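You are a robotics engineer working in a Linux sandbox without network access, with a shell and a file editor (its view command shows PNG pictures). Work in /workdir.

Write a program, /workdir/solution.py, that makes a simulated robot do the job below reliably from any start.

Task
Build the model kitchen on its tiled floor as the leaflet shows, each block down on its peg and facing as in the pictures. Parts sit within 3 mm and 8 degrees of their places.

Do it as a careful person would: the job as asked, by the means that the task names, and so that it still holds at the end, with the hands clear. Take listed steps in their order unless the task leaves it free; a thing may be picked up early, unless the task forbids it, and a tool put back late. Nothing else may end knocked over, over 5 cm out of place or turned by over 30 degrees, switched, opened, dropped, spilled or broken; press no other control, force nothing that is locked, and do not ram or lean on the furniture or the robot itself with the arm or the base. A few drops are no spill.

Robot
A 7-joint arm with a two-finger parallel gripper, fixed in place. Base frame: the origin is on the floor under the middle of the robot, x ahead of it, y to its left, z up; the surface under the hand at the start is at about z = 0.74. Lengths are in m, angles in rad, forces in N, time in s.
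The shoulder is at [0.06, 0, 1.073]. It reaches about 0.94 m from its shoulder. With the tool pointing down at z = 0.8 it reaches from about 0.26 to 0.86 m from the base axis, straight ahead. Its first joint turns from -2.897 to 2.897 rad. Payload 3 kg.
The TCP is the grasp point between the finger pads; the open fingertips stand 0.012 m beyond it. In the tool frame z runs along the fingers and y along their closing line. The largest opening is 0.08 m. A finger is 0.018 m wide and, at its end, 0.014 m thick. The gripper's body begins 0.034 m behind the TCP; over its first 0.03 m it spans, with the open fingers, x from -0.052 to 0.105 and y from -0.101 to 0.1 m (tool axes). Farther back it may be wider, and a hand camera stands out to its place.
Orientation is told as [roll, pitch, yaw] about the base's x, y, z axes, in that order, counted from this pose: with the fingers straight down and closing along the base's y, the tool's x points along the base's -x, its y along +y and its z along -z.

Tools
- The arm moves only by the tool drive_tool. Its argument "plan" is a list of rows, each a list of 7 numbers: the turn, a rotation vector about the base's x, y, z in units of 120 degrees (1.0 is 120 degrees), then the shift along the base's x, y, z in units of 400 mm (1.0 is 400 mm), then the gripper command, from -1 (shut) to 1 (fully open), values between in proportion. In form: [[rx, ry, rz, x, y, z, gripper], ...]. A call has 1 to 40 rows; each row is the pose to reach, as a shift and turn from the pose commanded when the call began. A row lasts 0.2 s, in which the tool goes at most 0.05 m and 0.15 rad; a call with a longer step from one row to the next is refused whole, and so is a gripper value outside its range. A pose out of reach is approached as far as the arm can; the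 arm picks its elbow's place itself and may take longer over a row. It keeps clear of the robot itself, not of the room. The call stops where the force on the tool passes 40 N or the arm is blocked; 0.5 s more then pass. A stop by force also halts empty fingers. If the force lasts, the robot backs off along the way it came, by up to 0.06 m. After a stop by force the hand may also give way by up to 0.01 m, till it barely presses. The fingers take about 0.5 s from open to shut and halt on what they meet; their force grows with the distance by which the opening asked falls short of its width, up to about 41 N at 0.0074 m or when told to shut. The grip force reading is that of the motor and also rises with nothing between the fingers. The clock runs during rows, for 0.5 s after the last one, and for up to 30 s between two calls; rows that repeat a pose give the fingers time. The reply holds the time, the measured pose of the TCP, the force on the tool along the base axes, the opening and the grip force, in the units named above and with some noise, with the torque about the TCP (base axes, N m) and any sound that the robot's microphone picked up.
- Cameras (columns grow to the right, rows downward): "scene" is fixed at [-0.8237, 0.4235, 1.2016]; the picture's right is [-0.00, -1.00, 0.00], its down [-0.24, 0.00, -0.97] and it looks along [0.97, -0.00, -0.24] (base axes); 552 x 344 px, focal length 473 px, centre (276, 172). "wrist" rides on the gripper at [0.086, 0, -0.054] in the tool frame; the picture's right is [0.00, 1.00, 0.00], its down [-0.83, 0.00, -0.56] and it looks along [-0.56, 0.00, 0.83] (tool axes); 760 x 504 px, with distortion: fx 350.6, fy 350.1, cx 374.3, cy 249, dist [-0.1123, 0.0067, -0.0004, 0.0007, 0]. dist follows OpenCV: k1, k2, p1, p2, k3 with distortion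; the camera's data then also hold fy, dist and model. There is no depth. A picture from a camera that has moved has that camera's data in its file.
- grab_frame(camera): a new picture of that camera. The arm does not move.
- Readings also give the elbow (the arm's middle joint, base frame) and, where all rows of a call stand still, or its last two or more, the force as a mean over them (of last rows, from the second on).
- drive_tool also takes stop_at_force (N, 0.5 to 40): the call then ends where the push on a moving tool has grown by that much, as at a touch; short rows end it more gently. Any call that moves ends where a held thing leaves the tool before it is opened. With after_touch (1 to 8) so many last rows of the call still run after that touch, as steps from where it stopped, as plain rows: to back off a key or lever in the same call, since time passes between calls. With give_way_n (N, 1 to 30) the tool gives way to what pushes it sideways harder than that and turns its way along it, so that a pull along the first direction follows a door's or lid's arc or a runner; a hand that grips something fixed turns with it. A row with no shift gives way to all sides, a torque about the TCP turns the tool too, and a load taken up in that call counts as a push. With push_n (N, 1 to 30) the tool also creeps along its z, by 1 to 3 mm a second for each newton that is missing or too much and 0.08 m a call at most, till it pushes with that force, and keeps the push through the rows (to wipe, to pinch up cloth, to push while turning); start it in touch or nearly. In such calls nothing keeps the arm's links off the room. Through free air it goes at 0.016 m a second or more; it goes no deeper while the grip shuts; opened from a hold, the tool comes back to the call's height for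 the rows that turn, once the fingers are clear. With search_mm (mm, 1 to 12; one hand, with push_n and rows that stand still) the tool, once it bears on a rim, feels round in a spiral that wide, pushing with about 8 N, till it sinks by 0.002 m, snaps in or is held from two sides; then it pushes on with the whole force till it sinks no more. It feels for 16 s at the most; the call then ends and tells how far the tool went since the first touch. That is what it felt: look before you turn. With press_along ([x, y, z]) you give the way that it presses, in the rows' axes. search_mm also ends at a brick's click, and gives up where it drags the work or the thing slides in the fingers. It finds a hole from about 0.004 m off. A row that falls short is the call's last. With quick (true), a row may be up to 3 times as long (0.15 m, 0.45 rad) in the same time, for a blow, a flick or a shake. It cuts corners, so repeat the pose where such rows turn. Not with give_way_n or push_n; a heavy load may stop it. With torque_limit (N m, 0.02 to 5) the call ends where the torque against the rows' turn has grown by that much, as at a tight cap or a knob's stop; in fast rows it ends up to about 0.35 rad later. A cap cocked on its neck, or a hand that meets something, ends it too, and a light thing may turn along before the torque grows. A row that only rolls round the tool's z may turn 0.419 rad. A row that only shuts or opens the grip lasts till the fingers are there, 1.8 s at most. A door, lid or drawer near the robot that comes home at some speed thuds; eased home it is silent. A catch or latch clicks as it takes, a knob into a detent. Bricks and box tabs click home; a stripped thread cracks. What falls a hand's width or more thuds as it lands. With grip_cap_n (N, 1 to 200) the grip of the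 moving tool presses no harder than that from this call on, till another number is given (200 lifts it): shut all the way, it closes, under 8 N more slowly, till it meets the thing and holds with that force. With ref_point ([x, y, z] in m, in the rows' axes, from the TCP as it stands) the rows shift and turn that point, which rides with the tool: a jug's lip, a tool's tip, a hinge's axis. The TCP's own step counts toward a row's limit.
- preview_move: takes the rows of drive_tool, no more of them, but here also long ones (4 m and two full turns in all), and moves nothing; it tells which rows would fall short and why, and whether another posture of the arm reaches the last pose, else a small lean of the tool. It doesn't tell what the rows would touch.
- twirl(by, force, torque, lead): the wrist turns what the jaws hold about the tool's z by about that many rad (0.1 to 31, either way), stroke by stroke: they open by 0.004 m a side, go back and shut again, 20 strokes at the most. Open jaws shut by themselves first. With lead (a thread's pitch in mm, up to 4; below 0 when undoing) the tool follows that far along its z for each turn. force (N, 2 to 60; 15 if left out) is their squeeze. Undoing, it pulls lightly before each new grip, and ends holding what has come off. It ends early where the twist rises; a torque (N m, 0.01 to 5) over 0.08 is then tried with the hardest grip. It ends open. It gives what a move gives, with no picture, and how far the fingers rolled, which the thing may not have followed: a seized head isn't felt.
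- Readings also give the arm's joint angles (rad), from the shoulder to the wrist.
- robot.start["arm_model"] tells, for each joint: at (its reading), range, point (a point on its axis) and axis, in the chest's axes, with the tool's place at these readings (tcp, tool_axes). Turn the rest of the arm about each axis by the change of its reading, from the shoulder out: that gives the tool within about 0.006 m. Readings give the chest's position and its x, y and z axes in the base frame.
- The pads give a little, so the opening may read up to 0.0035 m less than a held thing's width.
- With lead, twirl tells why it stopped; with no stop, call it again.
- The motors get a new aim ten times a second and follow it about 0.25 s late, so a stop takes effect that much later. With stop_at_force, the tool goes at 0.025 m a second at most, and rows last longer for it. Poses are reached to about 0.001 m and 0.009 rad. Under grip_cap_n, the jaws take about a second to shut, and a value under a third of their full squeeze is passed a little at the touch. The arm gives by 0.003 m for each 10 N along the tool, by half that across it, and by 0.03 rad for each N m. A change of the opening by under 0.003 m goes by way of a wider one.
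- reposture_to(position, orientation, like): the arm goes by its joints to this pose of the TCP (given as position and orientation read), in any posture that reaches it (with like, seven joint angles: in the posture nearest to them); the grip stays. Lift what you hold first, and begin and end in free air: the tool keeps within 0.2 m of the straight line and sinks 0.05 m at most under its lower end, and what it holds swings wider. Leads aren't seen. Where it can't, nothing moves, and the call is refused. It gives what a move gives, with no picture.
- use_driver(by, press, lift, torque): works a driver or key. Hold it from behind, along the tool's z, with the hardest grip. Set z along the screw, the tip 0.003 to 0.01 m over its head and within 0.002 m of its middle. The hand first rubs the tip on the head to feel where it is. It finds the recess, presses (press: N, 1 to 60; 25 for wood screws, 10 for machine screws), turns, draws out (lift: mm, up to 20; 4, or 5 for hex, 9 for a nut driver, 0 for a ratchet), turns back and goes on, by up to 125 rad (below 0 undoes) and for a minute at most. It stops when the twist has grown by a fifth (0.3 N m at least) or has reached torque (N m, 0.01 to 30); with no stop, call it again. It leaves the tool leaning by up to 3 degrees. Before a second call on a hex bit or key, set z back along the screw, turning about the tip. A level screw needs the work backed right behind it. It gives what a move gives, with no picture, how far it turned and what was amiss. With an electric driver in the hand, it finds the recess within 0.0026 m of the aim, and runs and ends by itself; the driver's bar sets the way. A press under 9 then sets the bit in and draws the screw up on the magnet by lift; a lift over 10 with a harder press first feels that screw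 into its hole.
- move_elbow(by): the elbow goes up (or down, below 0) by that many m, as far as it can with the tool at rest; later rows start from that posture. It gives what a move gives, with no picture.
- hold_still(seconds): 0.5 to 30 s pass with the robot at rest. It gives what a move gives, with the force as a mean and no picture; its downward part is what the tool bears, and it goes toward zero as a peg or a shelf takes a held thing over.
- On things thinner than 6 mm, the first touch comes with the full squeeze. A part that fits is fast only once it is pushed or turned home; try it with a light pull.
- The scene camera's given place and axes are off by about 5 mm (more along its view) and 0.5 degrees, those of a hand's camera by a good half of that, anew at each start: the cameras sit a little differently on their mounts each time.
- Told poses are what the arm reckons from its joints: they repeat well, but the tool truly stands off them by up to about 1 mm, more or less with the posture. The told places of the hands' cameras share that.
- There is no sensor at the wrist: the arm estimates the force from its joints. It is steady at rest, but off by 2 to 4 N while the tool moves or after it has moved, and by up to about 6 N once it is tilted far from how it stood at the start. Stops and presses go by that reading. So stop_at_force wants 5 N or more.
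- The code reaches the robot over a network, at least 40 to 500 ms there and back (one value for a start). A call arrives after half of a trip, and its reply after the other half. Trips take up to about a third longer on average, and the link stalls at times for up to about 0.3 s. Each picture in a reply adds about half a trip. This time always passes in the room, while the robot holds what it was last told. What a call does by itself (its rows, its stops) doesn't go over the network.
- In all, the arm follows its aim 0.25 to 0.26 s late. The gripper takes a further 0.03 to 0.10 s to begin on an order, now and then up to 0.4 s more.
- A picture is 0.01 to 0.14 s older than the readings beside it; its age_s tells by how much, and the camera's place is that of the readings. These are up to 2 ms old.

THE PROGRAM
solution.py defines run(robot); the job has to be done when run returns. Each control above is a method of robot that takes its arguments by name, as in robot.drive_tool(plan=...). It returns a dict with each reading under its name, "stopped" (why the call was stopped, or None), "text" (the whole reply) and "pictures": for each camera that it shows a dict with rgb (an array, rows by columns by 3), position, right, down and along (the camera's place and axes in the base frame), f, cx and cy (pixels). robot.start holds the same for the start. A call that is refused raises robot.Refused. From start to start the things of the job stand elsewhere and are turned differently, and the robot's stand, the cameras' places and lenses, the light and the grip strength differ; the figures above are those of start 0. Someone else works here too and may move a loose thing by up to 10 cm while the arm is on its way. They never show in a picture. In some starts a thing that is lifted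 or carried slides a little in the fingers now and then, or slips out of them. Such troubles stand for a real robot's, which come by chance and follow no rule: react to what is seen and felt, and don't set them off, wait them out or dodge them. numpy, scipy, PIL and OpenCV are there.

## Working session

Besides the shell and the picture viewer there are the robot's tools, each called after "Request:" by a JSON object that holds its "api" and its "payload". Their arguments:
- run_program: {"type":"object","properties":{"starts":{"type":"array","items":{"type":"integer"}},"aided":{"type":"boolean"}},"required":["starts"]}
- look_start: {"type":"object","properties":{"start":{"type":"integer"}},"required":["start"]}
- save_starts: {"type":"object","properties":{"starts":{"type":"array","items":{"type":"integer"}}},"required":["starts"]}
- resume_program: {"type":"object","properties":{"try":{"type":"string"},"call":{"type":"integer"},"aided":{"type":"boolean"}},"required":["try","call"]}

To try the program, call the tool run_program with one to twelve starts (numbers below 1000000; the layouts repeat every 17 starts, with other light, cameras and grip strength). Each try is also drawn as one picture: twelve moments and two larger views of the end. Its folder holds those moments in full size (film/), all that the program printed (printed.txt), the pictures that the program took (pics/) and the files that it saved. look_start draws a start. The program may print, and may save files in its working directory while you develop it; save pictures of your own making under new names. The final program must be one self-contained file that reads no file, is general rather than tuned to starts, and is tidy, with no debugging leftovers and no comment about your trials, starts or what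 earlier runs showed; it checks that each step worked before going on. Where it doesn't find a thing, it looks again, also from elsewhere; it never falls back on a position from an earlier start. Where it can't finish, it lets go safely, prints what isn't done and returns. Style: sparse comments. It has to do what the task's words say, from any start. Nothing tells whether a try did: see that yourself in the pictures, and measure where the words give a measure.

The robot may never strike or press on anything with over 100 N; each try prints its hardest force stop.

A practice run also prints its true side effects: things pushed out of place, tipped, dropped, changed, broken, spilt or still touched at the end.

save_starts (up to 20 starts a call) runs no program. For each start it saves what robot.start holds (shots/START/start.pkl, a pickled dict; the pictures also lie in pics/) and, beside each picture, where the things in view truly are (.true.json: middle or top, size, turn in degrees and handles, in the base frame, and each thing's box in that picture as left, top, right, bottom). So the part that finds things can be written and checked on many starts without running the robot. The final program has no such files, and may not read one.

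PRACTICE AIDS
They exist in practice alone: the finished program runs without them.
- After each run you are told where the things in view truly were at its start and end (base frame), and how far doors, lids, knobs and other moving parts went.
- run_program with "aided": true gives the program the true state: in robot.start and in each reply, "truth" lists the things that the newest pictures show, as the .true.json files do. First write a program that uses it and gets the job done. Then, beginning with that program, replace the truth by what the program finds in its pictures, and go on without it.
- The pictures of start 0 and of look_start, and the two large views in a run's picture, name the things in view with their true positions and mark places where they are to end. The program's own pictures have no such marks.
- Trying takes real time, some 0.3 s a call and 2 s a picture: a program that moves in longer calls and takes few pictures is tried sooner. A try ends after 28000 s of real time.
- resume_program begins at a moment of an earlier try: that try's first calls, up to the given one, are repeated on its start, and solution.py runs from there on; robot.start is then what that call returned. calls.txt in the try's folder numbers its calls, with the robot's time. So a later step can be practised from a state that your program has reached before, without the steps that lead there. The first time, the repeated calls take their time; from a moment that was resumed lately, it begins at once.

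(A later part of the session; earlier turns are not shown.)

```bash
cd /workdir; cat src/60_job.py
```

```text
# ---------------------------------------------------------------- the job

HOVER, ABOVE_PEG = 0.018, 0.009
IN_HAND, SLID = np.array([[0.0005, 0.0005, 0.001, 0.004, 0.02, 0.004], [0.0015, 0.0005, 0.004, 0.004, 0.08, 0.004]])
SLIDES = grid(np.arange(-3, 4, 3) * MM, [0], np.arange(0, 31, 3) * -MM, [0], [0], [0]).reshape(-1, 6)
SLIDES_AND_TURNS = grid(np.arange(-12, 13, 4) * MM, [0], np.arange(0, 31, 5) * -MM, [0], np.arange(-3, 4) / 5, [0]).reshape(-1, 6)


class Builder:
    """`held` is the block in the hand, and `hold` its pose in the tool's frame."""

    def __init__(self, robot):
        self.arm, self.scene = Arm(robot), Scene()
        self.scout, self.planner = Scout(self.arm, self.scene), Planner(self.arm, self.scene)
        self.held, self.hold, self.grasp, self.deadlocks = None, None, None, 0

    def build(self):
        self.scout.find_bench()
        mishaps = 0
        for _ in range(250):
            if self.arm.thud:
                self.arm.thud = False
                self.scout.amiss.insert(0, self.scene.bench.floor[:3, 3])
            try:
                if self.held:
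                    self.set_down()
                elif self.scout.amiss:
                    self.scout.recover()
                elif self.scene.open_slots():
                    self.advance(self.scene.open_slots()[0])
                elif self.scout.check_kitchen():
                    return
            except (Mishap, self.arm.robot.Refused) as mishap:
                print(f"Trying again: {mishap}.")
                mishaps += 1
                if mishaps > 25:
                    break
                self.back_off()
        raise Unfinished("too much went wrong")

    def advance(self, slot):
        """Inspects a block or moves one, whichever is next needed to fill the slot."""
        scene, planner = self.scene, self.planner
        fitting = [part for part in scene.loose() if part.kind is slot.kind]
        if not fitting:
            if self.scout.surveys > 5:
                raise Unfinished(f"the {slot.kind.name} was not found")
            return self.scout.update(self.scout.survey(), *WHOLE_BENCH)
        move = planner.rescue()
        for part in sorted(fitting, key=lambda part: distance(part.T, scene.place(slot))):
            if not move and not part.inspected:
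                return self.scout.inspect(part)
            if not move and part.rivals and part.inspections < 2:
                move = planner.aside(part, part.boxes.grown(0.03))
            move = move or planner.towards(part, slot)
        if not move:
            self.deadlocks += 1
            if self.deadlocks > 4:
                raise Unfinished(f"no way was found to bring the {slot.kind.name} to its place")
            planner.failures.clear()
            self.scout.lose(part, "seems out of reach as it lies")
        if not move.part.inspected:
            return self.scout.inspect(move.part)
        self.take(move.part, move.grasp)
        self.put(move.goal, move.slot)

    def travel(self, target, opening, onward):
        arm = self.arm
        if not arm.travel(target, self.scene.obstacles(), opening, onward):
            self.check_grip()
            self.planner.failures.append(onward)
            if arm.stopped:
                self.scene.unknown += (fingers(arm.width) + arm.load).moved(arm.T).grown(0.01)
                self.scout.amiss.append(arm.T[:3, 3])
            raise Mishap("the arm did not get where it was sent")

    def opening(self, tool, width, obstacles, most):
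        """As wide an opening round a block as the things beside it allow."""
        poses = backed(tool, np.array([0, 0.02, 0.04])[:, None])
        openings = np.minimum(width + np.arange(2 * FINGER_TRAVEL, most + MM, 0.002), WIDEST)
        gaps = np.array([fingers(opening).clearance(poses, obstacles).min() for opening in openings])
        return openings[np.flatnonzero(gaps >= np.minimum(gaps[0] - 0.0003, (openings - width) / 2))[-1]]

    def take(self, part, grasp):
        arm, scene = self.arm, self.scene
        planned, widest = skewed(part.T @ grasp.pose, part.skew), across(grasp.width, part.skew)
        opening = self.opening(planned, widest, scene.obstacles(part), 0.012 if grasp.by_peg else 0.022)
        self.travel(backed(planned, STAND_OFF), opening, planned)
        view = arm.look()
        self.scout.track(part, view)
        self.scout.watch(view, part.centre)
        tool = skewed(part.T @ grasp.pose, part.skew)
        if distance(tool, planned) > 0.006 or angle_between(tool, planned) > 0.12:
            raise Mishap(f"the {part.kind.name} lies otherwise than it seemed")
        ground = fingers(opening).clearance(tool[None], scene.bench.fixtures())[0]
        tool = shifted(tool, (0.003 if grasp.by_peg else np.clip(0.0012 - ground, 0, 0.002)) * UP)
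        arm.follow([backed(tool, STAND_OFF - 0.005)])
        if not (arm.creep(backed(tool, 0.004), 0.004) and arm.creep(tool, 0.002)) or grasp.by_peg and not arm.touch(0.012):
            self.planner.failures.append(tool)
            arm.follow([backed(arm.T, STAND_OFF)], 0.01)
            self.scout.lose(part, "could not be reached")
        arm.set_grip(0.0)
        sides = [grasp.width] if grasp.makeshift or part.skew else 2 * part.kind.half
        felt = min(sides, key=lambda side: abs(side - 0.0004 - arm.width))
        if not max(grasp.width - 0.004, 0.001) < arm.width < widest + 0.002 or abs(felt - grasp.width) > MM:
            arm.set_grip(opening)
            arm.follow([backed(arm.T, STAND_OFF)], 0.01)
            self.scout.lose(part, "was not gripped as planned")
        scene.parts.remove(part)
        part.moves, part.views, part.slot = part.moves + 1, [], None
        self.held, self.hold, self.grasp = part, inverse(grasp.pose), grasp
        if not part.skew:
            actual = inverse(arm.T) @ part.T
            pitch = turn_vector(actual[:3, :3] @ grasp.pose[:3, :3]) * (0, 1, 0)
            self.hold = twisted(self.hold, np.r_[(actual - self.hold)[:3, 3] * (1, 0, 1), pitch], self.hold[:3, 3])
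        arm.follow([shifted(arm.T, (0.012 if grasp.by_peg else 0.025) * UP)], 0.008)
        self.check_hold(loose=bool(part.skew or grasp.makeshift))
        if not grasp.makeshift and arm.load[:1].contain(PAD).mean() < 0.4 * grasp.contact and arm.touch(0.035):
            self.release(arm.T @ self.hold, None)
            raise Mishap(f"the {part.kind.name} slid too far in the fingers")

    def check_grip(self):
        arm, part = self.arm, self.held
        if part and arm.width < max(self.grasp.width - 0.0055, 0.001):
            self.held, arm.load = None, Boxes()
            self.scout.amiss.append(apply(arm.T, self.hold[:3, 3]))
            raise Mishap(f"the {part.kind.name} slipped out of the fingers")

    def check_hold(self, loose=False):
        """Measures how the block sits in the fingers, where it may have slid down. Returns the picture."""
        self.check_grip()
        arm, view, kind = self.arm, self.arm.look(), self.held.kind
        tool = view.told @ inverse(arm.camera)
        level = tool @ pose(turn([0, math.atan2(tool[2, 0], tool[2, 2]), 0]))
        before, pads = inverse(level) @ tool @ self.hold, apply(inverse(level) @ tool, PAD)
        views, others = [view.within(level)], self.scene.others().grown(0.001).moved(inverse(level))
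        in_sight = agreement(kind.marked, before, views, others)[1] + 1

        def rated(T, reaches, play):
            T = fit(kind.marked, T, views, others, reaches, SNUG if loose else play)
            share, amount = agreement(kind.marked, T, views, others)
            x, _, z = (T - before)[:3, 3]
            gripped = kind.boxes.moved(T).contain(pads).any()
            doubt = min(20 * math.hypot(x, max(z, 0)), 0.12) + 0.25 * angle_between(T, before) + (not gripped)
            return share * min(1.0, 1.1 * amount / in_sight) - doubt, T

        share, T = rated(before, (8, 5, 3, 2), IN_HAND)
        least = share + 0.06
        for enough, steps in ((0.85, SLIDES), (0.6, SLIDES_AND_TURNS)):
            for step in steps if share < enough and in_sight > 30 else ():
                other = rated(twisted(before, step, np.zeros(3)), (12, 8, 5, 3, 2), SLID)
                share, T = other if other[0] > max(share, least) else (share, T)
        self.hold = inverse(tool) @ level @ T
        arm.load = self.held.kind.boxes.moved(self.hold)
        return view

    def hover_pose(self, goal):
        """A tool pose a little above the goal, and aside from it where that gives more room."""
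        shape, obstacles, tool = self.arm.shape(), self.scene.obstacles(), goal @ inverse(self.hold)
        offsets = grid((-12, -6, -3, 0, 3, 6, 12), (-24, -12, 0, 12, 24), [0]).reshape(-1, 3) * MM @ goal[:3, :3].T

        def gaps(shifts, cap):
            return shape.clearance(shifted(tool, shifts.reshape(-1, 3)), obstacles, cap).reshape(len(offsets), -1).min(1)

        coming = gaps(offsets[:, None] + np.outer((HOVER, 0.04, 0.08, 0.14), UP), 0.01)
        sliding = gaps(offsets[:, None] * np.array([0.35, 0.7, 1])[:, None] + ABOVE_PEG * UP, 0.003)
        return shifted(tool, offsets[np.argmax(coming + 3 * sliding - 0.15 * np.linalg.norm(offsets, axis=1))] + HOVER * UP)

    def put(self, goal, slot, leeway=0.006):
        """Takes the block to a slot or a free place, where it may come to bear `leeway` higher than expected."""
        arm, scene, part = self.arm, self.scene, self.held
        for attempt in range(4):
            if attempt:
                arm.follow([shifted(arm.T, ABOVE_PEG * UP), self.hover_pose(goal)], 0.005)
            else:
                self.travel(self.hover_pose(goal), 0.0, goal @ inverse(self.hold))
            view = self.check_hold()
            self.scout.watch(view, goal[:3, 3], arm.load.moved(arm.T))
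            if slot:
                places = self.scout.locate(slot, view, arm.load.moved(arm.T)) @ part.kind.likenesses
                goal = min(places, key=lambda T: angle_between(T, goal))
            height = self.lower(goal, feel=slot is not None and attempt > 1)
            if abs(height) < 0.0028 if slot else height < leeway:
                return self.release(goal, slot)
            if not slot:
                scene.unknown += part.kind.body.moved(goal).grown(0.01)
                self.scout.amiss.append(goal[:3, 3])
            if not slot or height < -0.008:
                break
        self.planner.failures.append(goal @ self.grasp.pose)
        raise Mishap(f"the {part.kind.name} did not go down")

    def lower(self, goal, feel):
        """Lowers the block until it bears, and tells how far above the goal that is."""
        arm, tool = self.arm, goal @ inverse(self.hold)
        above = shifted(tool, ABOVE_PEG * UP)
        aside = (apply(arm.T, self.hold[:3, 3]) - goal[:3, 3]) * (1, 1, 0)
        if arm.creep(shifted(above, aside), 0.003) and arm.creep(above, 0.003):
            arm.settle(above, apply(self.hold, -self.held.kind.half * UP))
            for _ in range(3):
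                before = arm.T[2, 3]
                touched = arm.touch(before - tool[2, 3] + 0.015)
                if not touched or arm.T[2, 3] < tool[2, 3] + 0.0012 or arm.T[2, 3] > before - 0.0004:
                    break
            if feel and arm.T[2, 3] > tool[2, 3] + 0.0025:
                arm.feel_for_hole()
        self.check_grip()
        return arm.T[2, 3] - tool[2, 3]

    def release(self, goal, slot):
        arm, scene, part = self.arm, self.scene, self.held
        part.T, part.inspected = goal, not part.rivals
        if self.grasp.by_peg:
            arm.follow([shifted(arm.T, 0.0007 * UP)])
        arm.set_grip(self.opening(arm.T, arm.width, scene.obstacles(), 0.012))
        self.held, arm.load = None, Boxes()
        scene.parts.append(part)
        arm.follow([backed(arm.T, 0.01), backed(arm.T, STAND_OFF)], 0.012)
        view = arm.look()
        if slot:
            self.scout.verify(part, slot, [view])
        else:
            self.scout.track(part, view)

    def set_down(self):
        """Puts the block in the hand on any free place."""
        arm, part = self.arm, self.held
        self.check_hold()
        part.T = arm.T @ self.hold
        grasps = np.rec.array([(inverse(self.hold), self.grasp.width, self.grasp.contact, False, False)], GRASP)
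        move = self.planner.shifting(part, grasps, np.zeros(1), self.scene.kitchen())
        if not np.isfinite(move.cost):
            grasps.pose[0] = self.grasp.pose
            move = self.planner.shifting(part, grasps, np.zeros(1), self.scene.kitchen())
        if not np.isfinite(move.cost):
            raise Unfinished(f"no free place was found for the {part.kind.name}")
        self.put(move.goal, None, HOVER - 0.003)

    def back_off(self):
        self.arm.creep(shifted(self.arm.T, 0.03 * UP), 0.005)

    def leave(self):
        """Lets go of what is still held, where it bears on something, and takes the hand clear."""
        arm = self.arm
        if self.held:
            arm.touch(0.3)
            arm.set_grip(min(arm.width + 0.012, WIDEST))
            arm.follow([backed(arm.T, STAND_OFF)], 0.012)
        self.scout.keep_high(BENCH_HEIGHT + 0.06)


def run(robot):
    builder = Builder(robot)
    try:
        builder.build()
        print("The kitchen is built.")
    except (Unfinished, Mishap, robot.Refused) as reason:
        print(f"Stopped: {reason}. Not in place: {', '.join(slot.kind.name for slot in builder.scene.open_slots())}.")
    finally:
        builder.leave()
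```

```bash
cd /workdir; cat src/35_chain.py src/40_arm.py
```

```text
# ---------------------------------------------------------------- the arm

TOOL_DOWN = np.diag([-1.0, 1.0, -1.0])
WIDEST = 0.08
TIP = 0.0123
BODY = Boxes.spanning([(-23, 23, -101, 101, -62, -34), (-32, 32, -104, 104, -108, -62), (-52, -23, -17, 17, -81, -43),
                       (30, 75, -6, 6, -97, -68), (73, 110, -14, 14, -83, -46), (-45, 45, -86, 104, -146, -108),
                       (-48, 48, -48, 48, -290, -146)])
# Balls round the forearm: back from the wrist, along the wrist's axis, and their radius.
FOREARM = MM * np.array([(0, 0, 60), (0, 80, 58), (35, 83, 56), (70, 85, 55), (140, 60, 60), (200, 20, 70), (300, 0, 80)])


def fingers(opening, travel=0.0):
    w = opening / 2 / MM
    return Boxes.spanning([(-x, x, s * (w + a), s * (w + b + travel / MM), z0, z1) for s in (-1, 1) for x, a, b, z0, z1 in
                           ((9, 0, 14.5, -6, TIP / MM), (10, 4, 21, -14, -5), (11, 9, 27, -34, -14))])


def hand(opening):
    return BODY + fingers(opening)


def reading_pose(reply):
    return pose(Rotation.from_euler("xyz", reply["orientation"]).as_matrix() @ TOOL_DOWN, reply["position"])


class Chain:
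    """The arm's kinematics, for many poses at once."""

    def __init__(self, start):
        model, chest = start["arm_model"], pose(np.transpose(start["chest axes"]), start["chest position"])
        self.at, self.range = np.array(model["at"]), np.array(model["range"])
        self.range[3, 0] = 0.66
        self.points, self.axes = apply(chest, model["point"]), np.array(model["axis"]) @ chest[:3, :3].T
        self.tool = chest @ pose(np.transpose(model["tool_axes"]), model["tcp"])
        self.shoulder = self.points[1]

    def forward(self, q):
        R, p, points, axes = np.eye(3), np.zeros((len(q), 3)), [], []
        for point, axis, angle in zip(self.points, self.axes, (q - self.at).T):
            points.append(p + R @ point)
            axes.append(np.broadcast_to(R @ axis, p.shape))
            K = np.cross(np.eye(3), axis)
            R = R @ (np.eye(3) + np.sin(angle)[:, None, None] * K + (1 - np.cos(angle))[:, None, None] * (K @ K))
            p = points[-1] - R @ point
        return pose(R, p) @ self.tool, np.stack(points, 1), np.stack(axes, 1)

    def bearing(self, T):
        offset = T[..., :3, 3] - self.shoulder
        return np.arctan2(offset[..., 1], offset[..., 0])

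    def split(self, T):
        """An orientation as a turn about the vertical, within the wrist's range, and a lean after it."""
        z = T[..., :3, 2]
        lean = unit(np.cross(-UP, z)) * np.arccos(np.clip(-z[..., 2:], -1, 1))
        upright = turn(-lean) @ T[..., :3, :3] @ TOOL_DOWN
        middle = self.bearing(T) - self.range[6].mean()
        return middle + wrap(np.arctan2(upright[..., 1, 0], upright[..., 0, 0]) - middle), lean

    def step(self, q, T, ease=1.0, pull=0.0, damping=5e-5):
        """The joints after the least move towards the poses, and how far off they were."""
        now, points, axes = self.forward(q)
        error = np.hstack([T[:, :3, 3] - now[:, :3, 3], 0.3 * turn_vector(T[:, :3, :3] @ np.swapaxes(now[:, :3, :3], 1, 2))])
        J = np.concatenate([np.cross(axes, now[:, None, :3, 3] - points), 0.3 * axes], 2)
        ease, pull = np.ones(7) * ease, -q * pull
        gram = np.swapaxes(J, 1, 2) @ (J * ease[:, None]) + damping * np.eye(6)
        rest = error - (pull[:, None] @ J)[:, 0]
        move = pull + ease * (J @ np.linalg.solve(gram, rest[..., None]))[..., 0]
        return q + np.clip(move, -0.4, 0.4), np.linalg.norm(error, axis=1)

    def solve(self, T):
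        """For each pose, with the elbow up: how far the joints stay from their ends (below 0: out of reach), and the joints."""
        q = np.tile([0.0, 0.55, 0.0, 1.7, 0.0, 0.9, 0.0], (len(T), 1))
        q[:, 0] = self.bearing(T)
        q[:, 6] = q[:, 0] - self.split(T)[0]
        ease, pull = np.array([(1, 1, 0.25, 1, 0.6, 1, 1), (0, 0, 0.5, 0, 0.2, 0, 0)])
        for i in range(16):
            q, error = self.step(q, T, ease, pull * (i < 12), 2e-3 if i < 4 else 5e-5)
            q[:, 3] = np.maximum(q[:, 3], 0.55)
        # Where the tool comes into line with the forearm the wrist turns over, unless it goes straight through.
        wrist = np.maximum(q[:, 5] * np.cos(q[:, 4]), np.where((np.abs(q[:, 4]) < 0.6) & (q[:, 5] > -0.3), 0.045, -1))
        slack = np.minimum(np.minimum(q - self.range[:, 0], self.range[:, 1] - q).min(1), wrist)
        return np.where(error < 0.002, slack, -1.0), q

    def trace(self, joints, poses):
        """The joints at the start and at each pose of a way, along which the arm lets its elbow drift."""
        found = [joints[None]]
        for T in poses[:, None]:
            found.append(self.step(self.step(found[-1], T)[0], T)[0])
        return np.concatenate(found)

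    def forearm(self, q):
        """The middles of the balls round the forearm: (balls, n, 3)."""
        _, points, axes = self.forward(q)
        return np.array([points[:, 5] - back * axes[:, 4] + aside * axes[:, 5] for back, aside, _ in FOREARM])

    def forearm_gap(self, q, obstacles):
        gap = np.ones(len(q))
        for spots, radius in zip(self.forearm(q), FOREARM[:, 2]):
            beyond = np.linalg.norm(np.maximum(np.abs(obstacles.local(spots)) - obstacles.halves[:, None], 0), axis=2)
            gap = np.minimum(gap, beyond.min(0, initial=1) - radius)
        return gap


def between(A, B, step, angle):
    """Poses from A (left out) straight to B."""
    shift, w = B[:3, 3] - A[:3, 3], turn_vector(B[:3, :3] @ A[:3, :3].T)
    n = max(1, math.ceil(max(np.linalg.norm(shift) / step, np.linalg.norm(w) / angle) - 0.1))
    f = np.arange(1, n + 1)[:, None] / n
    return pose(turn(f * w) @ A[:3, :3], A[:3, 3] + f * shift)


def upper_hull(values):
    x = np.arange(len(values))
    for i, j in itertools.combinations(x, 2):
        values = np.where((x > i) & (x < j), np.maximum(values, np.interp(x, (i, j), values[[i, j]])), values)
    return values


class Arm:
    """Moves the tool in the frame in which the hand's camera is told, which differs a little from the readings'."""

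    def __init__(self, robot):
        self.robot, self.chain = robot, Chain(robot.start)
        self.grip, self.load, self.thud = WIDEST, Boxes(), False
        self.offset, self.mount, self.grey = np.zeros(3), np.eye(4), None
        self.read(robot.start)
        self.camera = inverse(self.T) @ View(robot.start["pictures"]["wrist"]).told

    def read(self, reply):
        self.T = shifted(reading_pose(reply), self.offset)
        self.width, self.stopped, self.joints = reply["width"], reply["stopped"], np.array(reply["joint angles"])
        self.thud |= "thud" in str(reply.get("heard"))

    def rows(self, poses):
        turns = turn_vector(poses[:, :3, :3] @ self.T[:3, :3].T) / math.radians(120)
        grip = np.full(len(poses), np.clip(2 * self.grip / WIDEST - 1, -1, 1))
        return np.column_stack([turns, (poses[:, :3, 3] - self.T[:3, 3]) / 0.4, grip]).tolist()

    def steps(self, path, step=0.04):
        path = [self.T] + list(path)
        return np.concatenate([between(A, B, step, min(0.12, 4 * step)) for A, B in zip(path, path[1:])])

    def follow(self, path, step=0.04, **options):
        """Goes straight from pose to pose; False if the arm was stopped on the way or fell short."""
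        todo = self.steps(path, step)
        while len(todo):
            turned = np.linalg.norm(turn_vector(todo[:40, :3, :3] @ self.T[:3, :3].T), axis=1) > 2.8
            n = int(np.argmax(turned)) if turned.any() else len(turned)
            self.read(self.robot.drive_tool(plan=self.rows(todo[:n]), **options))
            short = np.linalg.norm(self.T[:3, 3] - todo[n - 1, :3, 3]) > 0.008 or angle_between(self.T, todo[n - 1]) > 0.028
            if self.stopped or short:
                return False
            todo = todo[n:]
        return True

    def set_grip(self, opening, **options):
        self.grip = opening
        self.read(self.robot.drive_tool(plan=self.rows(self.T[None]), **options))

    def creep(self, target, step):
        """Goes slowly to a pose; False if something is in the way."""
        return any(self.follow([target], step, stop_at_force=8) or distance(self.T, target) < 0.0012 for _ in range(2))

    def touch(self, depth):
        """Goes down until the tool meets something; True if it did."""
        self.follow([shifted(self.T, -depth * UP)], 0.0015, stop_at_force=7)
        return bool(self.stopped)

    def settle(self, target, point):
        """Corrects the tool's pose until a point that rides on it is where it should be."""
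        for _ in range(3):
            error = apply(target, point) - apply(self.T, point)
            if np.linalg.norm(error[:2]) > 0.0004:
                self.follow([shifted(self.T, error)] * 2)

    def feel_for_hole(self):
        self.read(self.robot.drive_tool(plan=self.rows(np.array([self.T] * 3)), push_n=9, search_mm=4, press_along=[0, 0, -1]))

    def shape(self):
        return hand(self.width) + self.load

    def straighten(self):
        """Brings the arm back to the posture that the plans assume: the elbow up and the wrist not turned over."""
        points = self.chain.forward(self.joints[None])[1][0] - self.chain.shoulder
        if abs(unit(np.cross(points[5], UP)) @ points[3]) > 0.05:
            self.read(self.robot.move_elbow(by=0.3))
        if abs(self.joints[2]) > 1.2 or self.joints[3] < 0.5 or abs(self.joints[4]) > 1.9 or self.joints[5] < -0.35:
            self.follow([shifted(self.T, max(self.chain.shoulder[2] - 0.03 - self.T[2, 3], 0) * UP)])
            base, _, twist, *_, roll = self.joints
            self.go_by_joints((base, 0.4, twist, 1.5, 0, 1.64 - 0.4 * math.cos(twist), roll))
            self.go_by_joints((np.clip(base + twist, -1.6, 1.6), 0.4, 0, 1.5, 0, 1.24, roll))

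    def go_by_joints(self, goal):
        way = goal - self.joints
        hops = math.ceil(np.abs(way).max() / 0.9)
        for joints in self.joints + np.arange(1, hops + 1)[:, None] / hops * way:
            T = self.chain.forward(joints[None])[0][0]
            angles = Rotation.from_matrix(T[:3, :3] @ TOOL_DOWN).as_euler("xyz")
            with contextlib.suppress(self.robot.Refused):
                self.read(self.robot.reposture_to(position=T[:3, 3].tolist(), orientation=angles.tolist(), like=joints.tolist()))

    def travel(self, target, obstacles, opening, onward=None):
        """Goes clear of the obstacles to a pose, ready to go on to another; False if the arm did not get there."""
        self.straighten()
        shape = self.shape() if len(self.load) else hand(min(opening, self.width)) + fingers(max(opening, self.width))
        path = self.route(self.T, target, shape, obstacles)
        if path is None:
            return False
        self.grip = opening
        todo = self.steps(path[np.r_[0, :len(path) - 1, -2, -1, -1]])
        beyond = between(target, target if onward is None else onward, 0.04, 0.12)
        for _ in range(4):
            gaps = self.chain.forearm_gap(self.chain.trace(self.joints, np.concatenate([todo, beyond])), obstacles)
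            clear = gaps[1:] > min(0.006, gaps[0] - 0.002)
            if clear.all():
                return self.follow(todo)
            safe = int(np.clip(clear.argmin() - 4, 0, len(todo) - 1))
            if safe and not self.follow(todo[:safe]):
                break
            todo = todo[safe:]
            self.read(self.robot.move_elbow(by=0.3))
        return False

    def look(self):
        blind = fingers(self.width).moved(inverse(self.camera))
        view = View(self.robot.grab_frame(camera="wrist")["pictures"]["wrist"], self.mount, blind, self.grey)
        view.reading = shifted(self.T, -self.offset)
        return view

    def adopt(self, views, mount, grey):
        """Takes over a calibration, and finds the offset of the readings from the same views."""
        A = np.vstack([np.hstack([view.reading[:3, :3], np.eye(3)[:, :2]]) for view in views])
        x = np.linalg.lstsq(A, np.concatenate([view.told[:3, 3] - view.reading[:3, 3] for view in views]), rcond=None)[0]
        R = Rotation.from_matrix([view.reading[:3, :3].T @ view.told[:3, :3] for view in views]).mean().as_matrix()
        self.T = shifted(self.T, np.r_[x[3:], 0] - self.offset)
        self.camera, self.offset, self.mount, self.grey = pose(R, x[:3]), np.r_[x[3:], 0], mount, grey
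        for view in views:
            view.grey = grey

    def aimed(self, eyes, targets, bearings):
        """Tool poses that put the camera at the eyes, with the targets in the middle of its picture."""
        along = unit(targets - eyes)
        right = np.stack([-np.sin(bearings), np.cos(bearings), 0 * bearings], -1)
        right = unit(right - along * (along * right).sum(-1, keepdims=True))
        return pose(np.stack([right, np.cross(along, right), along], -1), eyes) @ inverse(self.camera)

    def room(self, poses, obstacles):
        """For each pose: the joints' slack, and how much more room the forearm has than it needs."""
        slack, q = self.chain.solve(poses)
        return slack, self.chain.forearm_gap(q, obstacles) - 0.012

    def space(self, T):
        """Boxes round the hand and the forearm at a pose."""
        spots = self.chain.forearm(self.chain.solve(T[None])[1])[:, 0]
        return hand(WIDEST).moved(T) + Boxes(pose(p=spots), np.repeat(FOREARM[:, 2], 3))

    def arc(self, A, B):
        """Poses from A to B, turning the way that the wrist allows."""
        (yaw0, lean0), (yaw1, lean1) = self.chain.split(A), self.chain.split(B)
        turning = abs(yaw1 - yaw0) + np.linalg.norm(lean1 - lean0)
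        f = np.linspace(0, 1, 2 + int(max(np.linalg.norm(B[:3, 3] - A[:3, 3]) / 0.03, turning / 0.115)))[:, None]
        line = pose(p=A[:3, 3] + f * (B[:3, 3] - A[:3, 3]))
        bearings = self.chain.bearing(line)
        yaws = bearings + np.linspace(yaw0 - bearings[0], yaw1 - bearings[-1], len(f))
        return line @ pose(turn(lean0 + f * (lean1 - lean0)) @ turn_z(yaws) @ TOOL_DOWN)

    def route(self, A, B, shape, obstacles, margin=0.014):
        """The lowest clear way from A to B for a shape that rides on the tool, or None."""
        line = self.arc(A, B)
        lifts = np.r_[0:0.06:0.01, 0.06:0.4:0.02]
        lifted = shifted(line[:, None], lifts[:, None] * UP)
        gaps = shape.clearance(lifted.reshape(-1, 4, 4), obstacles, margin).reshape(len(line), -1)
        near_end = np.linalg.norm(line[:, None, :3, 3] - line[[0, -1], :3, 3], axis=2) / 0.05
        near_end = near_end + np.linalg.norm(line[:, None, :2, 0] - line[[0, -1], :2, 0], axis=2) / 0.5
        wanted = np.minimum(margin, (gaps[[0, -1], 0] + near_end * margin).min(1))
        blocked = gaps < wanted[:, None] - 0.002
        heights = np.where(blocked, lifts + np.gradient(lifts), 0).max(1)
        heights = upper_hull(line[:, 2, 3] + ndimage.maximum_filter1d(heights, 3)) - line[:, 2, 3]
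        for end in (0, -1):
            if gaps[end, lifts <= heights[end]].min() < min(gaps[end, 0], 0.003) - 0.002:
                return None
        inward = unit((self.chain.shoulder - line[:, :3, 3]) * (1, 1, 0)) * np.sin(np.linspace(0, math.pi, len(line)))[:, None]
        for rise, pull in ((0, 0), (0.05, 0), (0.1, 0), (0.05, 0.06), (0.1, -0.06), (0.12, 0.12), (0.2, 0), (0.2, -0.12)):
            path = shifted(line, (heights + rise)[:, None] * UP + pull * inward)
            slack, gap = self.room(path, obstacles)
            clear = not pull or (shape.clearance(path, obstacles, margin) >= wanted - 0.002).all()
            if clear and slack.min() >= min(0.05, *slack[[0, -1]]) - 0.004 > -0.03 and gap.min() > min(0, *gap[[0, -1]]) - 0.005:
                return np.concatenate([path, B[None]])
        return None
```

```bash
cd /workdir; cat src/45_plan.py; tail -30 /tmp/reg.txt | cut -c1-250
```

```text
# ---------------------------------------------------------------- planning moves

GRASP = np.dtype([("pose", float, (4, 4)), ("width", float), ("contact", float), ("makeshift", bool), ("by_peg", bool)])
PAD = grid(np.linspace(-8, 8, 9), [0.0], np.linspace(-5, 11.3, 12)).reshape(-1, 3) * MM
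STAND_OFF, FINGER_TRAVEL = 0.06, 0.003
OPEN_GROUND = Boxes(pose(p=(0, 0, -0.1)), (1, 1, 0.1))

Move = collections.namedtuple("Move", "cost part grasp goal slot")


def grasps_on(box, rest, axes, margin, easings):
    """For each way to turn the hand: poses on one box of a block, their width and the share of a pad that touches."""
    half = box.halves[0]
    for axis, angle, flip in itertools.product(axes, np.radians(np.arange(0, 360, 15)), (1, -1)):
        y, width = flip * np.eye(3)[axis], 2 * half[axis]
        z = turn(y * angle) @ np.roll(y, 1)
        R = np.column_stack([np.cross(y, z), y, z])
        extent = np.abs(R.T) @ half
        sideways = np.linspace(-extent[0], extent[0], 2 * int(np.clip(extent[0] / 0.004, 4, 12)) + 1)
        poses = pose(R, grid(sideways, [0.0], np.arange(-extent[2] - 0.012, extent[2], 0.0005))[:, 0] @ R.T)
        flat, far = poses.reshape(-1, 4, 4), np.flatnonzero(np.abs(z) > 0.1)
        short = (apply(flat, [(-0.009, 0, TIP), (0.009, 0, TIP)]) * np.sign(z) <= half - margin).all(1)
        palm_free = BODY.clearance(box.poses[0] @ flat, box + rest, 0.006) >= 0.006
        chosen = np.zeros(poses.shape[:2], bool)
        for faces in (far, far[:1], far[1:]) if len(far) > 1 else (far,):
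            deepest = np.cumprod((palm_free & short[:, faces].all(1)).reshape(chosen.shape), axis=1).sum(1) - 1
            for less in easings:
                chosen[deepest >= less, deepest[deepest >= less] - less] = True
        poses = box.poses[0] @ poses[chosen]
        poses = poses[fingers(width, FINGER_TRAVEL).clearance(poses, rest) > margin / 3]
        if len(poses):
            yield poses, width, box.contain(apply(poses, PAD).reshape(-1, 3)).reshape(len(poses), -1).mean(1)


@functools.lru_cache(None)
def grasps_of(kind):
    """Tool poses in a block's frame: on its body, and makeshift ones on its pegs and other handles."""
    found, least = [], min(0.24, 12 * kind.half.max())
    easings = (0, 3, 6) if kind.half.min() < 0.006 else (0, 3, 12, 24)
    for poses, width, contact in grasps_on(kind.body, kind.extras, np.flatnonzero(kind.half < 0.0365), 0.0016, easings):
        found += [(T, width, share, False, False) for T, share in zip(poses, contact) if share > least]
    for boxes, axes, margin in ((kind.pegs, (0, 1), -1e-6), (kind.handles, (0,), 0.0016)):
        for box in (boxes[k:k + 1] for k in range(len(boxes))):
            for poses, width, contact in grasps_on(box, kind.body.grown(-1e-5), axes, margin, (0,)):
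                k = np.argmax(contact - 3 * distance(poses @ pose(p=TIP * UP), box.poses[0]))
                if contact[k] > 0.025 and (margin > 0 or poses[k, 2, 2] < -0.7):
                    found.append((poses[k], width, contact[k], True, margin < 0))
    return np.rec.array(found, GRASP)


def stances(kind):
    """Upright, and the leans from which a block rights itself when it is let go."""
    leans = np.minimum(0.55 * np.arctan(kind.half[1::-1] / np.ptp(kind.boxes.corners()[:, 2]) * (3 if kind is TAP else 2)), 0.35)
    return [np.eye(3)] + [turn(sign * lean * axis) for lean, axis in zip(leans, np.eye(3)) for sign in (-1, 1) if lean > 0.14]


def skewed(T, skew):
    return pose(turn_z(skew) @ T[..., :3, :3], T[..., :3, 3])


def across(width, skew):
    """The opening that takes in a block of this width when the hand comes askew."""
    return width / math.cos(skew) + 0.018 * math.tan(abs(skew))


def crowding(tools, width, obstacles):
    """How tight it is for the hand to come to these poses, shut and lift; inf where it can't."""
    gaps = np.tile([0.015, 0.006], (len(tools), 1))
    free = np.ones(len(tools), bool)
    for back, lift in ((0, 0), (0.025, 0), (STAND_OFF, 0), (0, 0.025), (0, 0.05)):
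        for k, (shape, least) in enumerate(((BODY, 0.003), (fingers(width, FINGER_TRAVEL), 0.0008))):
            if free.any():
                poses = shifted(backed(tools[free], back), lift * UP)
                gaps[free, k] = np.minimum(gaps[free, k], shape.clearance(poses, obstacles, 0.015))
                free &= gaps[:, k] > least
    return np.where(free, (1 - gaps / (0.015, 0.006)) ** 2 @ (2.0, 0.6), np.inf)


def cheapest(costs, grasps, each):
    """The indices of the cheapest few grasps for every way that the hand may be turned."""
    order = np.argsort(costs)[:np.isfinite(costs).sum()]
    ways = np.rint(grasps.pose[order, :3, :3] * 50).reshape(-1, 9) @ np.sqrt(np.arange(2, 11)) + grasps.width[order]
    return np.array([i for way in np.unique(ways) for i in order[ways == way][:each]], int)


class Planner:
    def __init__(self, arm, scene):
        self.arm, self.scene, self.failures, self.safe = arm, scene, [], {}

    def strain(self, tools, obstacles):
        """How near to its limits the arm comes at these poses and just before them; inf where it doesn't reach."""
        slack, gap = self.arm.room(np.concatenate([tools, backed(tools, STAND_OFF), shifted(tools, 0.04 * UP)]), obstacles)
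        slack, gap = slack.reshape(3, -1).min(0), gap.reshape(3, -1).min(0)
        cost = np.maximum(1 - slack / 0.3, 0) ** 2 + 3 * (slack < 0.06) + 2 * np.maximum(1 - gap / 0.03, 0) ** 2
        cost[(slack < 0.04) | (gap < 0)] = np.inf
        for T in self.failures:
            cost += 1.5 * ((distance(tools, T) < 0.02) & (np.abs(tools[:, :3, :3] - T[:3, :3]).max((1, 2)) < 0.15))
        return cost

    def costs(self, kind, poses, grasps, obstacles, reach=True, skew=0.0):
        """For each pose of a block and each grasp: the cost of taking the block from there, or of leaving it there."""
        tools = skewed(poses[:, None] @ grasps.pose, skew)
        tilt = np.arccos(np.clip(-tools[..., 2, 2], -1, 1))
        lever = np.linalg.norm(tools[..., :2, 3] - poses[:, None, :2, 3], axis=2)
        reach_up = np.abs(poses[:, 2:3, :3]) @ kind.half
        overlap = (poses[:, 2:3, 3] + reach_up - backed(tools, -TIP)[..., 2, 3]) / np.minimum(2 * reach_up, 0.04)
        cost = (1 - grasps.contact) ** 2 + np.where(grasps.makeshift, 1 + 3 * tilt, np.clip(1 - overlap, 0, 1) ** 2)
        cost += 0.8 * tilt ** 2 + 0.3 * (grasps.width > 0.065) + (5 + 4e5 * kind.half.prod()) * lever / np.sqrt(grasps.contact)
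        cost[(tilt > 1.25) | grasps.by_peg & (poses[:, 2:3, 2] < 0.94)] = np.inf
        if skew:
            cost[(lever > 0.025) | (grasps.width > 0.055) | grasps.makeshift] = np.inf
            among = np.isfinite(cost)
            swung = shifted(tools @ inverse(grasps.pose), 0.004 * UP)[among]
            cost[among] += np.where(kind.boxes.clearance(swung, obstacles, 0.0) < -0.002, np.inf, 0)
        gaps = np.array([kind.boxes.clearance(shifted(poses, lift * UP), obstacles, 0.0) for lift in (0, 0.02, 0.05)])
        cost[gaps.min(0) < np.maximum(gaps[0], -0.004) - 0.004] = np.inf
        for width in np.unique(grasps.width):
            among = np.isfinite(cost) & (grasps.width == width)
            cost[among] += crowding(tools[among], across(width, skew), obstacles)
        among = np.isfinite(cost)
        if reach and among.any():
            cost[among] += self.strain(tools[among], obstacles)
        return cost

    def slot_costs(self, slot, obstacles):
        """The poses that fill a slot, and the grasps' costs there; they are higher where the camera won't see the foot."""
        kind, grasps = slot.kind, grasps_of(slot.kind)
        goals = self.scene.place(slot) @ kind.likenesses
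        costs = self.costs(kind, goals, grasps, obstacles)
        costs[:, grasps.makeshift & ((kind is not ISLAND) | (grasps.pose[:, 2, 2] > -0.99))] = np.inf
        rim = face_points(kind.half, 2, -1, np.linspace(-1, 1, 5))
        rim = apply(goals[0], rim + 0.001 * np.sign(rim) * (1, 1, -2) + 0.003 * UP)
        hiding = obstacles + kind.boxes.moved(goals[0])
        for goal, row in zip(goals, costs):
            chosen = cheapest(row, grasps, 8)
            seen = np.array([(~hiding.hide((goal @ grasps.pose[i] @ self.arm.camera)[:3, 3], rim)).sum() for i in chosen])
            row[np.setdiff1d(np.arange(len(row)), chosen)] += 1.0
            row[chosen] += np.maximum(1 - seen / 5, 0)
        return goals, costs

    def free_poses(self, part, R, obstacles, aims):
        """Poses on flat free ground, turned in many ways, for a block that is to lie as R has it."""
        bench, kind = self.scene.bench, part.kind
        places = apply(bench.frame, grid(np.arange(-0.6, 0.6, 0.01), np.arange(-0.15, 0.25, 0.01), [0.0]).reshape(-1, 3))
        places = places[bench.table.grown((-0.075, -0.075, 1)).contain(places)]
        stretch = np.abs(np.linalg.norm((places - self.arm.chain.shoulder)[:, :2], axis=1) - 0.55)
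        places, awkward = places[stretch < 0.24], 20 * np.maximum(stretch[stretch < 0.24] - 0.07, 0) ** 2
        half, ground, chosen = np.abs(R) @ kind.half, bench.level(places), []
        places[:, 2] = ground + half[2]
        raised = Boxes(pose(p=(0, 0, 0.02)), half + (0, 0, 0.018))
        standing = obstacles[~np.isin(obstacles.halves[:, 0], (FLOOR[:1] + WORK_MAT + bench.table).halves[:, 0])]
        for yaw in heading(bench.floor) + np.arange(12) * math.pi / 6:
            poses = pose(turn_z(yaw), places)
            rim = apply(poses, face_points(half + 0.007, 2, 0, np.linspace(-1, 1, 4)))
            flat = (bench.level(rim.reshape(-1, 3)).reshape(len(poses), -1) == ground[:, None]).all(1)
            gap = np.full(len(poses), -1.0)
            gap[flat] = raised.clearance(poses[flat], standing, 0.07)
            for aim, pull, count, apart in aims:
                cost = np.where(gap > 0.008, awkward - 12 * gap + pull * np.linalg.norm((places - aim)[:, :2], axis=1), np.inf)
                for _ in range(count):
                    k = cost.argmin()
                    if np.isfinite(cost[k]):
                        chosen.append(poses[k] @ pose(R))
                        cost[np.linalg.norm(places - places[k], axis=1) < apart] = np.inf
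        return np.unique(np.reshape(chosen, (-1, 4, 4)), axis=0)

    def set_aside(self, part, grasps, taking, R, keep_clear, aims, further):
        """The best move to a free place; `further` gives the cost of going on from each of such places."""
        obstacles = self.scene.obstacles(part)
        poses = self.free_poses(part, R, obstacles + keep_clear, aims) if len(grasps) else []
        if not len(poses):
            return Move(np.inf, part, None, None, None)
        carrying = distance(poses, part.T)[:, None] * (1.5 + 15 * grasps.by_peg)
        costs = taking + self.costs(part.kind, poses, grasps, obstacles) + carrying
        possible = np.isfinite(costs).any(1)
        if possible.any():
            costs[possible] += further(poses[possible])[:, None]
        i, j = np.unravel_index(costs.argmin(), costs.shape)
        return Move(costs[i, j], part, grasps[j], poses[i], None)

    def takings(self, part):
        """The grasps' costs for taking a block. One that is out of reach is taken askew, and turns as the fingers shut."""
        costs = functools.partial(self.costs, part.kind, part.T[None], grasps_of(part.kind))
        obstacles, fixed = self.scene.obstacles(part), self.scene.fixed(part)
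        for part.skew in (0.0, 0.25, -0.25, 0.5, -0.5):
            found = costs(obstacles, skew=part.skew)[0]
            if np.isfinite(found).any() or np.isfinite(costs(fixed, skew=part.skew)).any():
                break
        else:
            part.skew = 0.0
        return found

    @functools.lru_cache(None)
    def standing(self, kind):
        """For each stance of a block, the grasps' costs for leaving it thus on open ground."""
        poses = np.array([pose(R, np.abs(R[2]) @ kind.half * UP) for R in stances(kind)])
        return self.costs(kind, poses, grasps_of(kind), OPEN_GROUND, False) + 2 * (poses[:, 2:3, 2] < 1)

    def staging(self, part, slot, taking, keep_clear=Boxes()):
        """The best move that stands a block up where it can be taken for its slot."""
        scene, kind, grasps = self.scene, part.kind, grasps_of(part.kind)
        later, due = scene.obstacles(part) + scene.kitchen(slot), not len(keep_clear)
        goals, leaving = self.slot_costs(slot, later if due else scene.bench.fixtures() + scene.kitchen(slot))
        last = cheapest(leaving.min(0), grasps, 2)

        def further(poses):
            poses = np.array([laid_flat(kind, T, scene.bench) for T in poses])
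            carrying = distance(poses, goals[0])[:, None] * (1.5 + 25 * due * grasps.by_peg[last])
            return (self.costs(kind, poses, grasps[last], later) + leaving.min(0)[last] + carrying).min(1, initial=np.inf)

        aims = [(part.centre, 1.5, 4, 0.09), (goals[0][:3, 3], 1.5, 2, 0.09)]
        if grasps.by_peg[taking.argmin()]:
            aims.append((part.centre, 20.0, 6, 0.03))
        if due and grasps.by_peg[last].any():
            aims.append((goals[0][:3, 3], 20.0, 8, 0.025))
        for R, standing in zip(stances(kind), self.standing(kind)):
            first = cheapest(taking + standing, grasps, 3)
            move = self.set_aside(part, grasps[first], taking[first], R, keep_clear + kind.body.moved(goals[0]), aims, further)
            if np.isfinite(move.cost):
                break
        return move

    def shifting(self, part, grasps, taking, keep_clear):
        """The best move to a place where a block lies so that it can be stood up, or at least nearer to that."""
        kind, obstacles, moves = part.kind, self.scene.obstacles(part), []
        standing = self.standing(kind).min(0)
        for up in np.vstack([np.eye(3), -np.eye(3)]):
            R = next(Q for Q in QUARTER_TURNS if Q[2] @ up > 0.5)
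            half, now = np.abs(R) @ kind.half, up @ part.T[2, :3]
            if up[2] > 0.5 or (half[2] < 3 * half.min() and kind not in (TAP, SCALE)) or now > 0.7:
                lying = self.costs(kind, pose(R, half * UP)[None], grasps_of(kind), OPEN_GROUND, False)[0]
                then = cheapest(lying + standing, grasps_of(kind), 1)

                def further(poses):
                    costs = self.costs(kind, poses, grasps_of(kind)[then], obstacles) + standing[then]
                    return costs.min(1, initial=12 - 3 * up[2]) + 3 * (up[2] < 0.5)

                moves.append(self.set_aside(part, grasps, taking, R, keep_clear, [(part.centre, 0.5, 6, 0.1)], further))
        return min(moves, key=lambda move: move.cost)

    def aside(self, part, keep_clear, depth=2):
        """A move that takes a block out of the way, or else one that frees it."""
        taking, grasps = self.takings(part), grasps_of(part.kind)
        if not np.isfinite(taking).any():
            return self.uncovering(part, depth - 1) if depth else None
        slot = part.slot or [slot for slot in self.scene.open_slots() if slot.kind is part.kind][0]
        keep_clear = keep_clear + self.scene.kitchen().grown(0.03)
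        move = self.staging(part, slot, taking, keep_clear)
        if not np.isfinite(move.cost):
            first = cheapest(taking, grasps, 4)
            move = self.shifting(part, grasps[first], taking[first], keep_clear + part.kind.body.moved(part.T).grown(0.02))
        return move if np.isfinite(move.cost) else None

    def freeing(self, part, T, costs, movable, skew=0.0, depth=2):
        """A move of one of the blocks that keep the hand from this block at a pose, where the grasps would have these costs."""
        kind, grasps = part.kind, grasps_of(part.kind)
        chosen = cheapest(costs, grasps, 6)
        near = [other for other in movable if other is not part and distance(other.T, T) < 0.45 and other.moves < 5]
        if not len(chosen) or not near:
            return None
        near.sort(key=lambda other: -other.centre[2])
        blocks = np.array([np.isinf(self.costs(kind, T[None], grasps[chosen], other.boxes, skew=skew)[0]) for other in near])
        for j in np.argsort(costs[chosen] + 3 * blocks.sum(0)):
            for k in np.flatnonzero(blocks[:, j]):
                space = self.arm.space(skewed(T @ grasps.pose[chosen[j]], skew)).grown(0.02)
                move = self.aside(near[k], kind.body.moved(T).grown(0.1) + space, depth)
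                if move:
                    return move
                blocks[k] = False
        return None

    def uncovering(self, part, depth=2):
        """A move that helps the hand to get at a block: of a loose one if that is enough, else of a built one."""
        scene = self.scene
        self.safe.pop(part, None)
        for obstacles, movable in ((scene.fixed(part), scene.loose()), (scene.bench.fixtures(), scene.parts)):
            costs = self.costs(part.kind, part.T[None], grasps_of(part.kind), obstacles, skew=part.skew)[0]
            if np.isfinite(costs).any():
                return self.freeing(part, part.T, costs, movable, part.skew, depth)
        return None

    def clearing(self, part, slot, taking=0.0):
        """A move that helps the hand to bring a block to its slot."""
        goals, costs = self.slot_costs(slot, self.scene.fixed(part))
        best = (costs + taking).min(1).argmin()
        return self.freeing(part, goals[best], costs[best] + taking, self.scene.loose())

    def towards(self, part, slot):
        """The next move that brings a block into its slot or nearer to that, or None."""
        grasps, taking = grasps_of(part.kind), self.takings(part)
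        goals, leaving = self.slot_costs(slot, self.scene.obstacles(part))
        if not np.isfinite(leaving).any():
            return self.clearing(part, slot)
        if not np.isfinite(taking).any():
            return self.uncovering(part)
        costs = taking + leaving + distance(part.T, goals[0]) * (1.5 + 25 * grasps.by_peg) + (np.inf if part.skew else 0)
        i, j = np.unravel_index(costs.argmin(), costs.shape)
        move = Move(costs[i, j], part, grasps[j], goals[i], slot)
        if move.cost > leaving.min() + 3 + 2 * part.moves:
            staged = self.staging(part, slot, taking)
            if staged.cost + 1 + 2 * part.moves < move.cost:
                move = staged
        if np.isfinite(move.cost):
            return move
        return not part.skew and self.clearing(part, slot, taking) or self.aside(part, Boxes())

    def rescuing(self, part):
        """A move that is due if the kitchen, as it grows, would keep the hand from this block."""
        scene = self.scene
        slot = [slot for slot in scene.open_slots() if slot.kind is part.kind][-1]
        if slot is scene.open_slots()[0] or part.moves > 4:
            return None
        now, later = (self.costs(part.kind, part.T[None], grasps_of(part.kind), obstacles).min()
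                      for obstacles in (scene.fixed(), scene.bench.fixtures() + scene.kitchen(slot)))
        return self.aside(part, part.boxes, 3 * np.isinf(later)) if later >= now + 2 else None

    def rescue(self):
        for part in self.scene.loose():
            if part not in self.safe or distance(part.T, self.safe[part]) > 0.01:
                move = self.rescuing(part)
                if move:
                    return move
                self.safe[part] = part.T
        return None
6 32s clarity 0.41 floor 0.0 frame 0 trays 2 missing [] odd [] [(0.73, 'hood'), (0.76, 'oven'), (0.78, 'island un')]
7 38s clarity 0.43 floor 0.0 frame 0 trays 2 missing [] odd [] [(0.63, 'cupboard'), (0.72, 'hood'), (0.72, 'island un')]
8 38s clarity 0.43 floor 0.0 frame 0 trays 2 missing [] odd [] [(0.69, 'hood'), (0.74, 'oven'), (0.75, 'hob')]
9 42s clarity 0.30 floor 0.0 frame 0 trays 2 missing [] odd [] [(0.75, 'hob'), (0.76, 'fridge'), (0.76, 'hood')]
10 57s clarity 0.42 floor 0.0 frame 0 trays 2 missing ['larder'] odd [] [(0.69, 'hood'), (0.73, 'island un'), (0.74, 'island un')]
11 56s clarity 0.41 floor 0.0 frame 0 trays 2 missing [] odd [] [(0.64, 'island to'), (0.66, 'larder'), (0.7, 'island un')]
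12 57s clarity 0.43 floor 0.0 frame 0 trays 2 missing [] odd [] [(0.74, 'hood'), (0.75, 'splashbac'), (0.79, 'oven')]
13 50s clarity 0.42 floor 0.0 frame 0 trays 2 missing [] odd [] [(0.71, 'larder'), (0.71, 'oven'), (0.72, 'larder')]
14 49s clarity 0.42 floor 0.0 frame 0 trays 2 missing [] odd [] [(0.72, 'splashbac'), (0.74, 'hood'), (0.75, 'larder')]
15 57s clarity 0.42 floor 0.0 frame 0 trays 2 missing [] odd [] [(0.71, 'oven'), (0.75, 'hood'), (0.77, 'hob')]
16 41s clarity 0.41 floor 0.0 frame 0 trays 2 missing [] odd [] [(0.75, 'island un'), (0.77, 'oven'), (0.77, 'splashbac')]
DARK
0 52s clarity 0.41 floor 0.0 frame 0 trays 2 missing [] odd [] [(0.64, 'island un'), (0.66, 'oven'), (0.68, 'hob')]
1 62s clarity 0.42 floor 0.0 frame 0 trays 2 missing [] odd [] [(0.6, 'hood'), (0.62, 'low drawe'), (0.67, 'island un')]
2 48s clarity 0.30 floor 0.0 frame 0 trays 2 missing [] odd [] [(0.64, 'oven'), (0.69, 'island un'), (0.7, 'hood')]
3 56s clarity 0.41 floor 0.0 frame 0 trays 2 missing [] odd [] [(0.68, 'fridge'), (0.69, 'island un'), (0.72, 'island un')]
4 64s clarity 0.39 floor 0.0 frame 0 trays 2 missing [] odd ['larder'] [(0.6, 'oven'), (0.68, 'hood'), (0.7, 'island un')]
5 90s clarity 0.42 floor 0.0 frame 0 trays 2 missing [] odd [] [(0.62, 'cupboard'), (0.66, 'larder'), (0.7, 'hood')]
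6 53s clarity 0.41 floor 0.0 frame 0 trays 2 missing [] odd [] [(0.7, 'hood'), (0.71, 'oven'), (0.73, 'island un')]
7 55s clarity 0.42 floor 0.0 frame 0 trays 2 missing [] odd [] [(0.61, 'cupboard'), (0.67, 'island un'), (0.68, 'island un')]
8 64s clarity 0.43 floor 0.0 frame 0 trays 2 missing [] odd [] [(0.65, 'hood'), (0.69, 'island un'), (0.7, 'oven')]
9 50s clarity 0.28 floor 0.0 frame 0 trays 2 missing [] odd [] [(0.7, 'island un'), (0.71, 'fridge'), (0.71, 'island un')]
10 47s clarity 0.41 floor 0.0 frame 0 trays 2 missing [] odd [] [(0.66, 'hood'), (0.69, 'island un'), (0.69, 'island un')]
11 58s clarity 0.41 floor 0.0 frame 0 trays 2 missing [] odd [] [(0.62, 'larder'), (0.63, 'island to'), (0.64, 'island un')]
12 53s clarity 0.43 floor 0.0 frame 0 trays 2 missing [] odd [] [(0.72, 'hood'), (0.75, 'larder'), (0.75, 'oven')]
13 40s clarity 0.42 floor 0.0 frame 0 trays 2 missing [] odd [] [(0.66, 'larder'), (0.67, 'larder'), (0.68, 'island un')]
14 39s clarity 0.41 floor 0.0 frame 0 trays 2 missing [] odd [] [(0.69, 'island un'), (0.7, 'island un'), (0.7, 'larder')]
15 33s clarity 0.42 floor 0.0 frame 0 trays 2 missing [] odd [] [(0.69, 'oven'), (0.72, 'hood'), (0.73, 'island un')]
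16 33s clarity 0.41 floor 0.0 frame 0 trays 2 missing [] odd [] [(0.69, 'island un'), (0.74, 'island un'), (0.74, 'oven')]
PLAN
```

```bash
cd /workdir; grep '#' runs/033_start78/log.txt | head -30 | cut -c1-200; grep -n 'pic 3[0-5]$' runs/033_start78/log.txt
```

```text
#     find_small 0.7947 <scale (364.0,227.0,-11.9 y-168.9 t98.9) riv6>
#     find_small 1.6044 <scale (375.3,31.9,-9.6 y-141.3 t0.3) riv6>
#     find_small 1.2053 <tap (362.0,224.8,-17.4 y-60.5 t5.3) riv23>
# update  -0.7200 -0.2400 0.7800 0.4200 => None missing []
# <larder (275.5,118.4,59.3 y90.4 t0.1) riv0>
# <island top (-0.4,157.8,-9.2 y0.1 t0.1) riv0>
# <larder (161.9,272.4,48.4 y2.4 t32.3) riv0>
# <fridge (313.5,199.4,58.7 y-108.1 t0.2) riv0>
# <wide drawer (-205.9,-116.9,12.0 y34.7 t0.3) riv0>
# <low drawer (-189.3,138.3,2.7 y-93.6 t0.5) riv3>
# <coffee machine (-383.4,248.8,10.3 y-140.7 t0.7) riv2>
# <island unit (413.5,-56.2,10.5 y139.2 t0.1) riv1>
# <splashback (-439.0,-77.9,2.8 y148.0 t0.1) riv0>
# <cupboard (-204.2,-5.7,8.1 y-117.3 t0.1) riv4>
# <oven (-261.3,221.9,11.1 y-81.4 t0.3) riv0>
# <cupboard (-156.5,212.7,4.3 y104.9 t18.5) riv10>
# <hob (-320.1,59.2,-10.1 y-145.3 t1.4) riv0>
# <island unit (212.7,30.2,10.8 y44.1 t0.1) riv1>
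# <island unit (466.4,102.9,6.6 y-87.8 t18.1) riv0>
# <low drawer (-433.0,41.0,2.1 y-149.4 t0.4) riv3>
# <hood (-459.5,174.3,1.6 y44.3 t17.4) riv1>
# <scale (375.3,31.9,-9.6 y-141.3 t0.3) riv6>
# <tap (362.0,224.8,-17.4 y-60.5 t5.3) riv23>
# inspect <island top (-0.4,157.8,-9.2 y0.1 t0.1) riv0>
#     refit (-0.4,158.4,-9.5 y-0.1 t0.0) 0.7979
#     refit (-0.7,157.5,-9.2 y-0.0 t0.1) 0.8023
#     orient island top [ -0.  176.5 176.6 183.4]
# take <island top (-0.8,157.4,-8.9 y-0.0 t0.4) riv0> grasp(w54 c0.42 at[ 0.  0. 10.] z[ 0.  0. -1.] x[1. 0. 0.])
#     refit (-0.5,157.7,-9.2 y-0.1 t0.0) 0.9657
#     refit (-0.6,157.7,-9.2 y-0.1 t0.1) 0.8046
119:  74 pic 30
130:  83 pic 31
134:  85 pic 32
141:  88 pic 33
150:  94 pic 34
156:  98 pic 35
```

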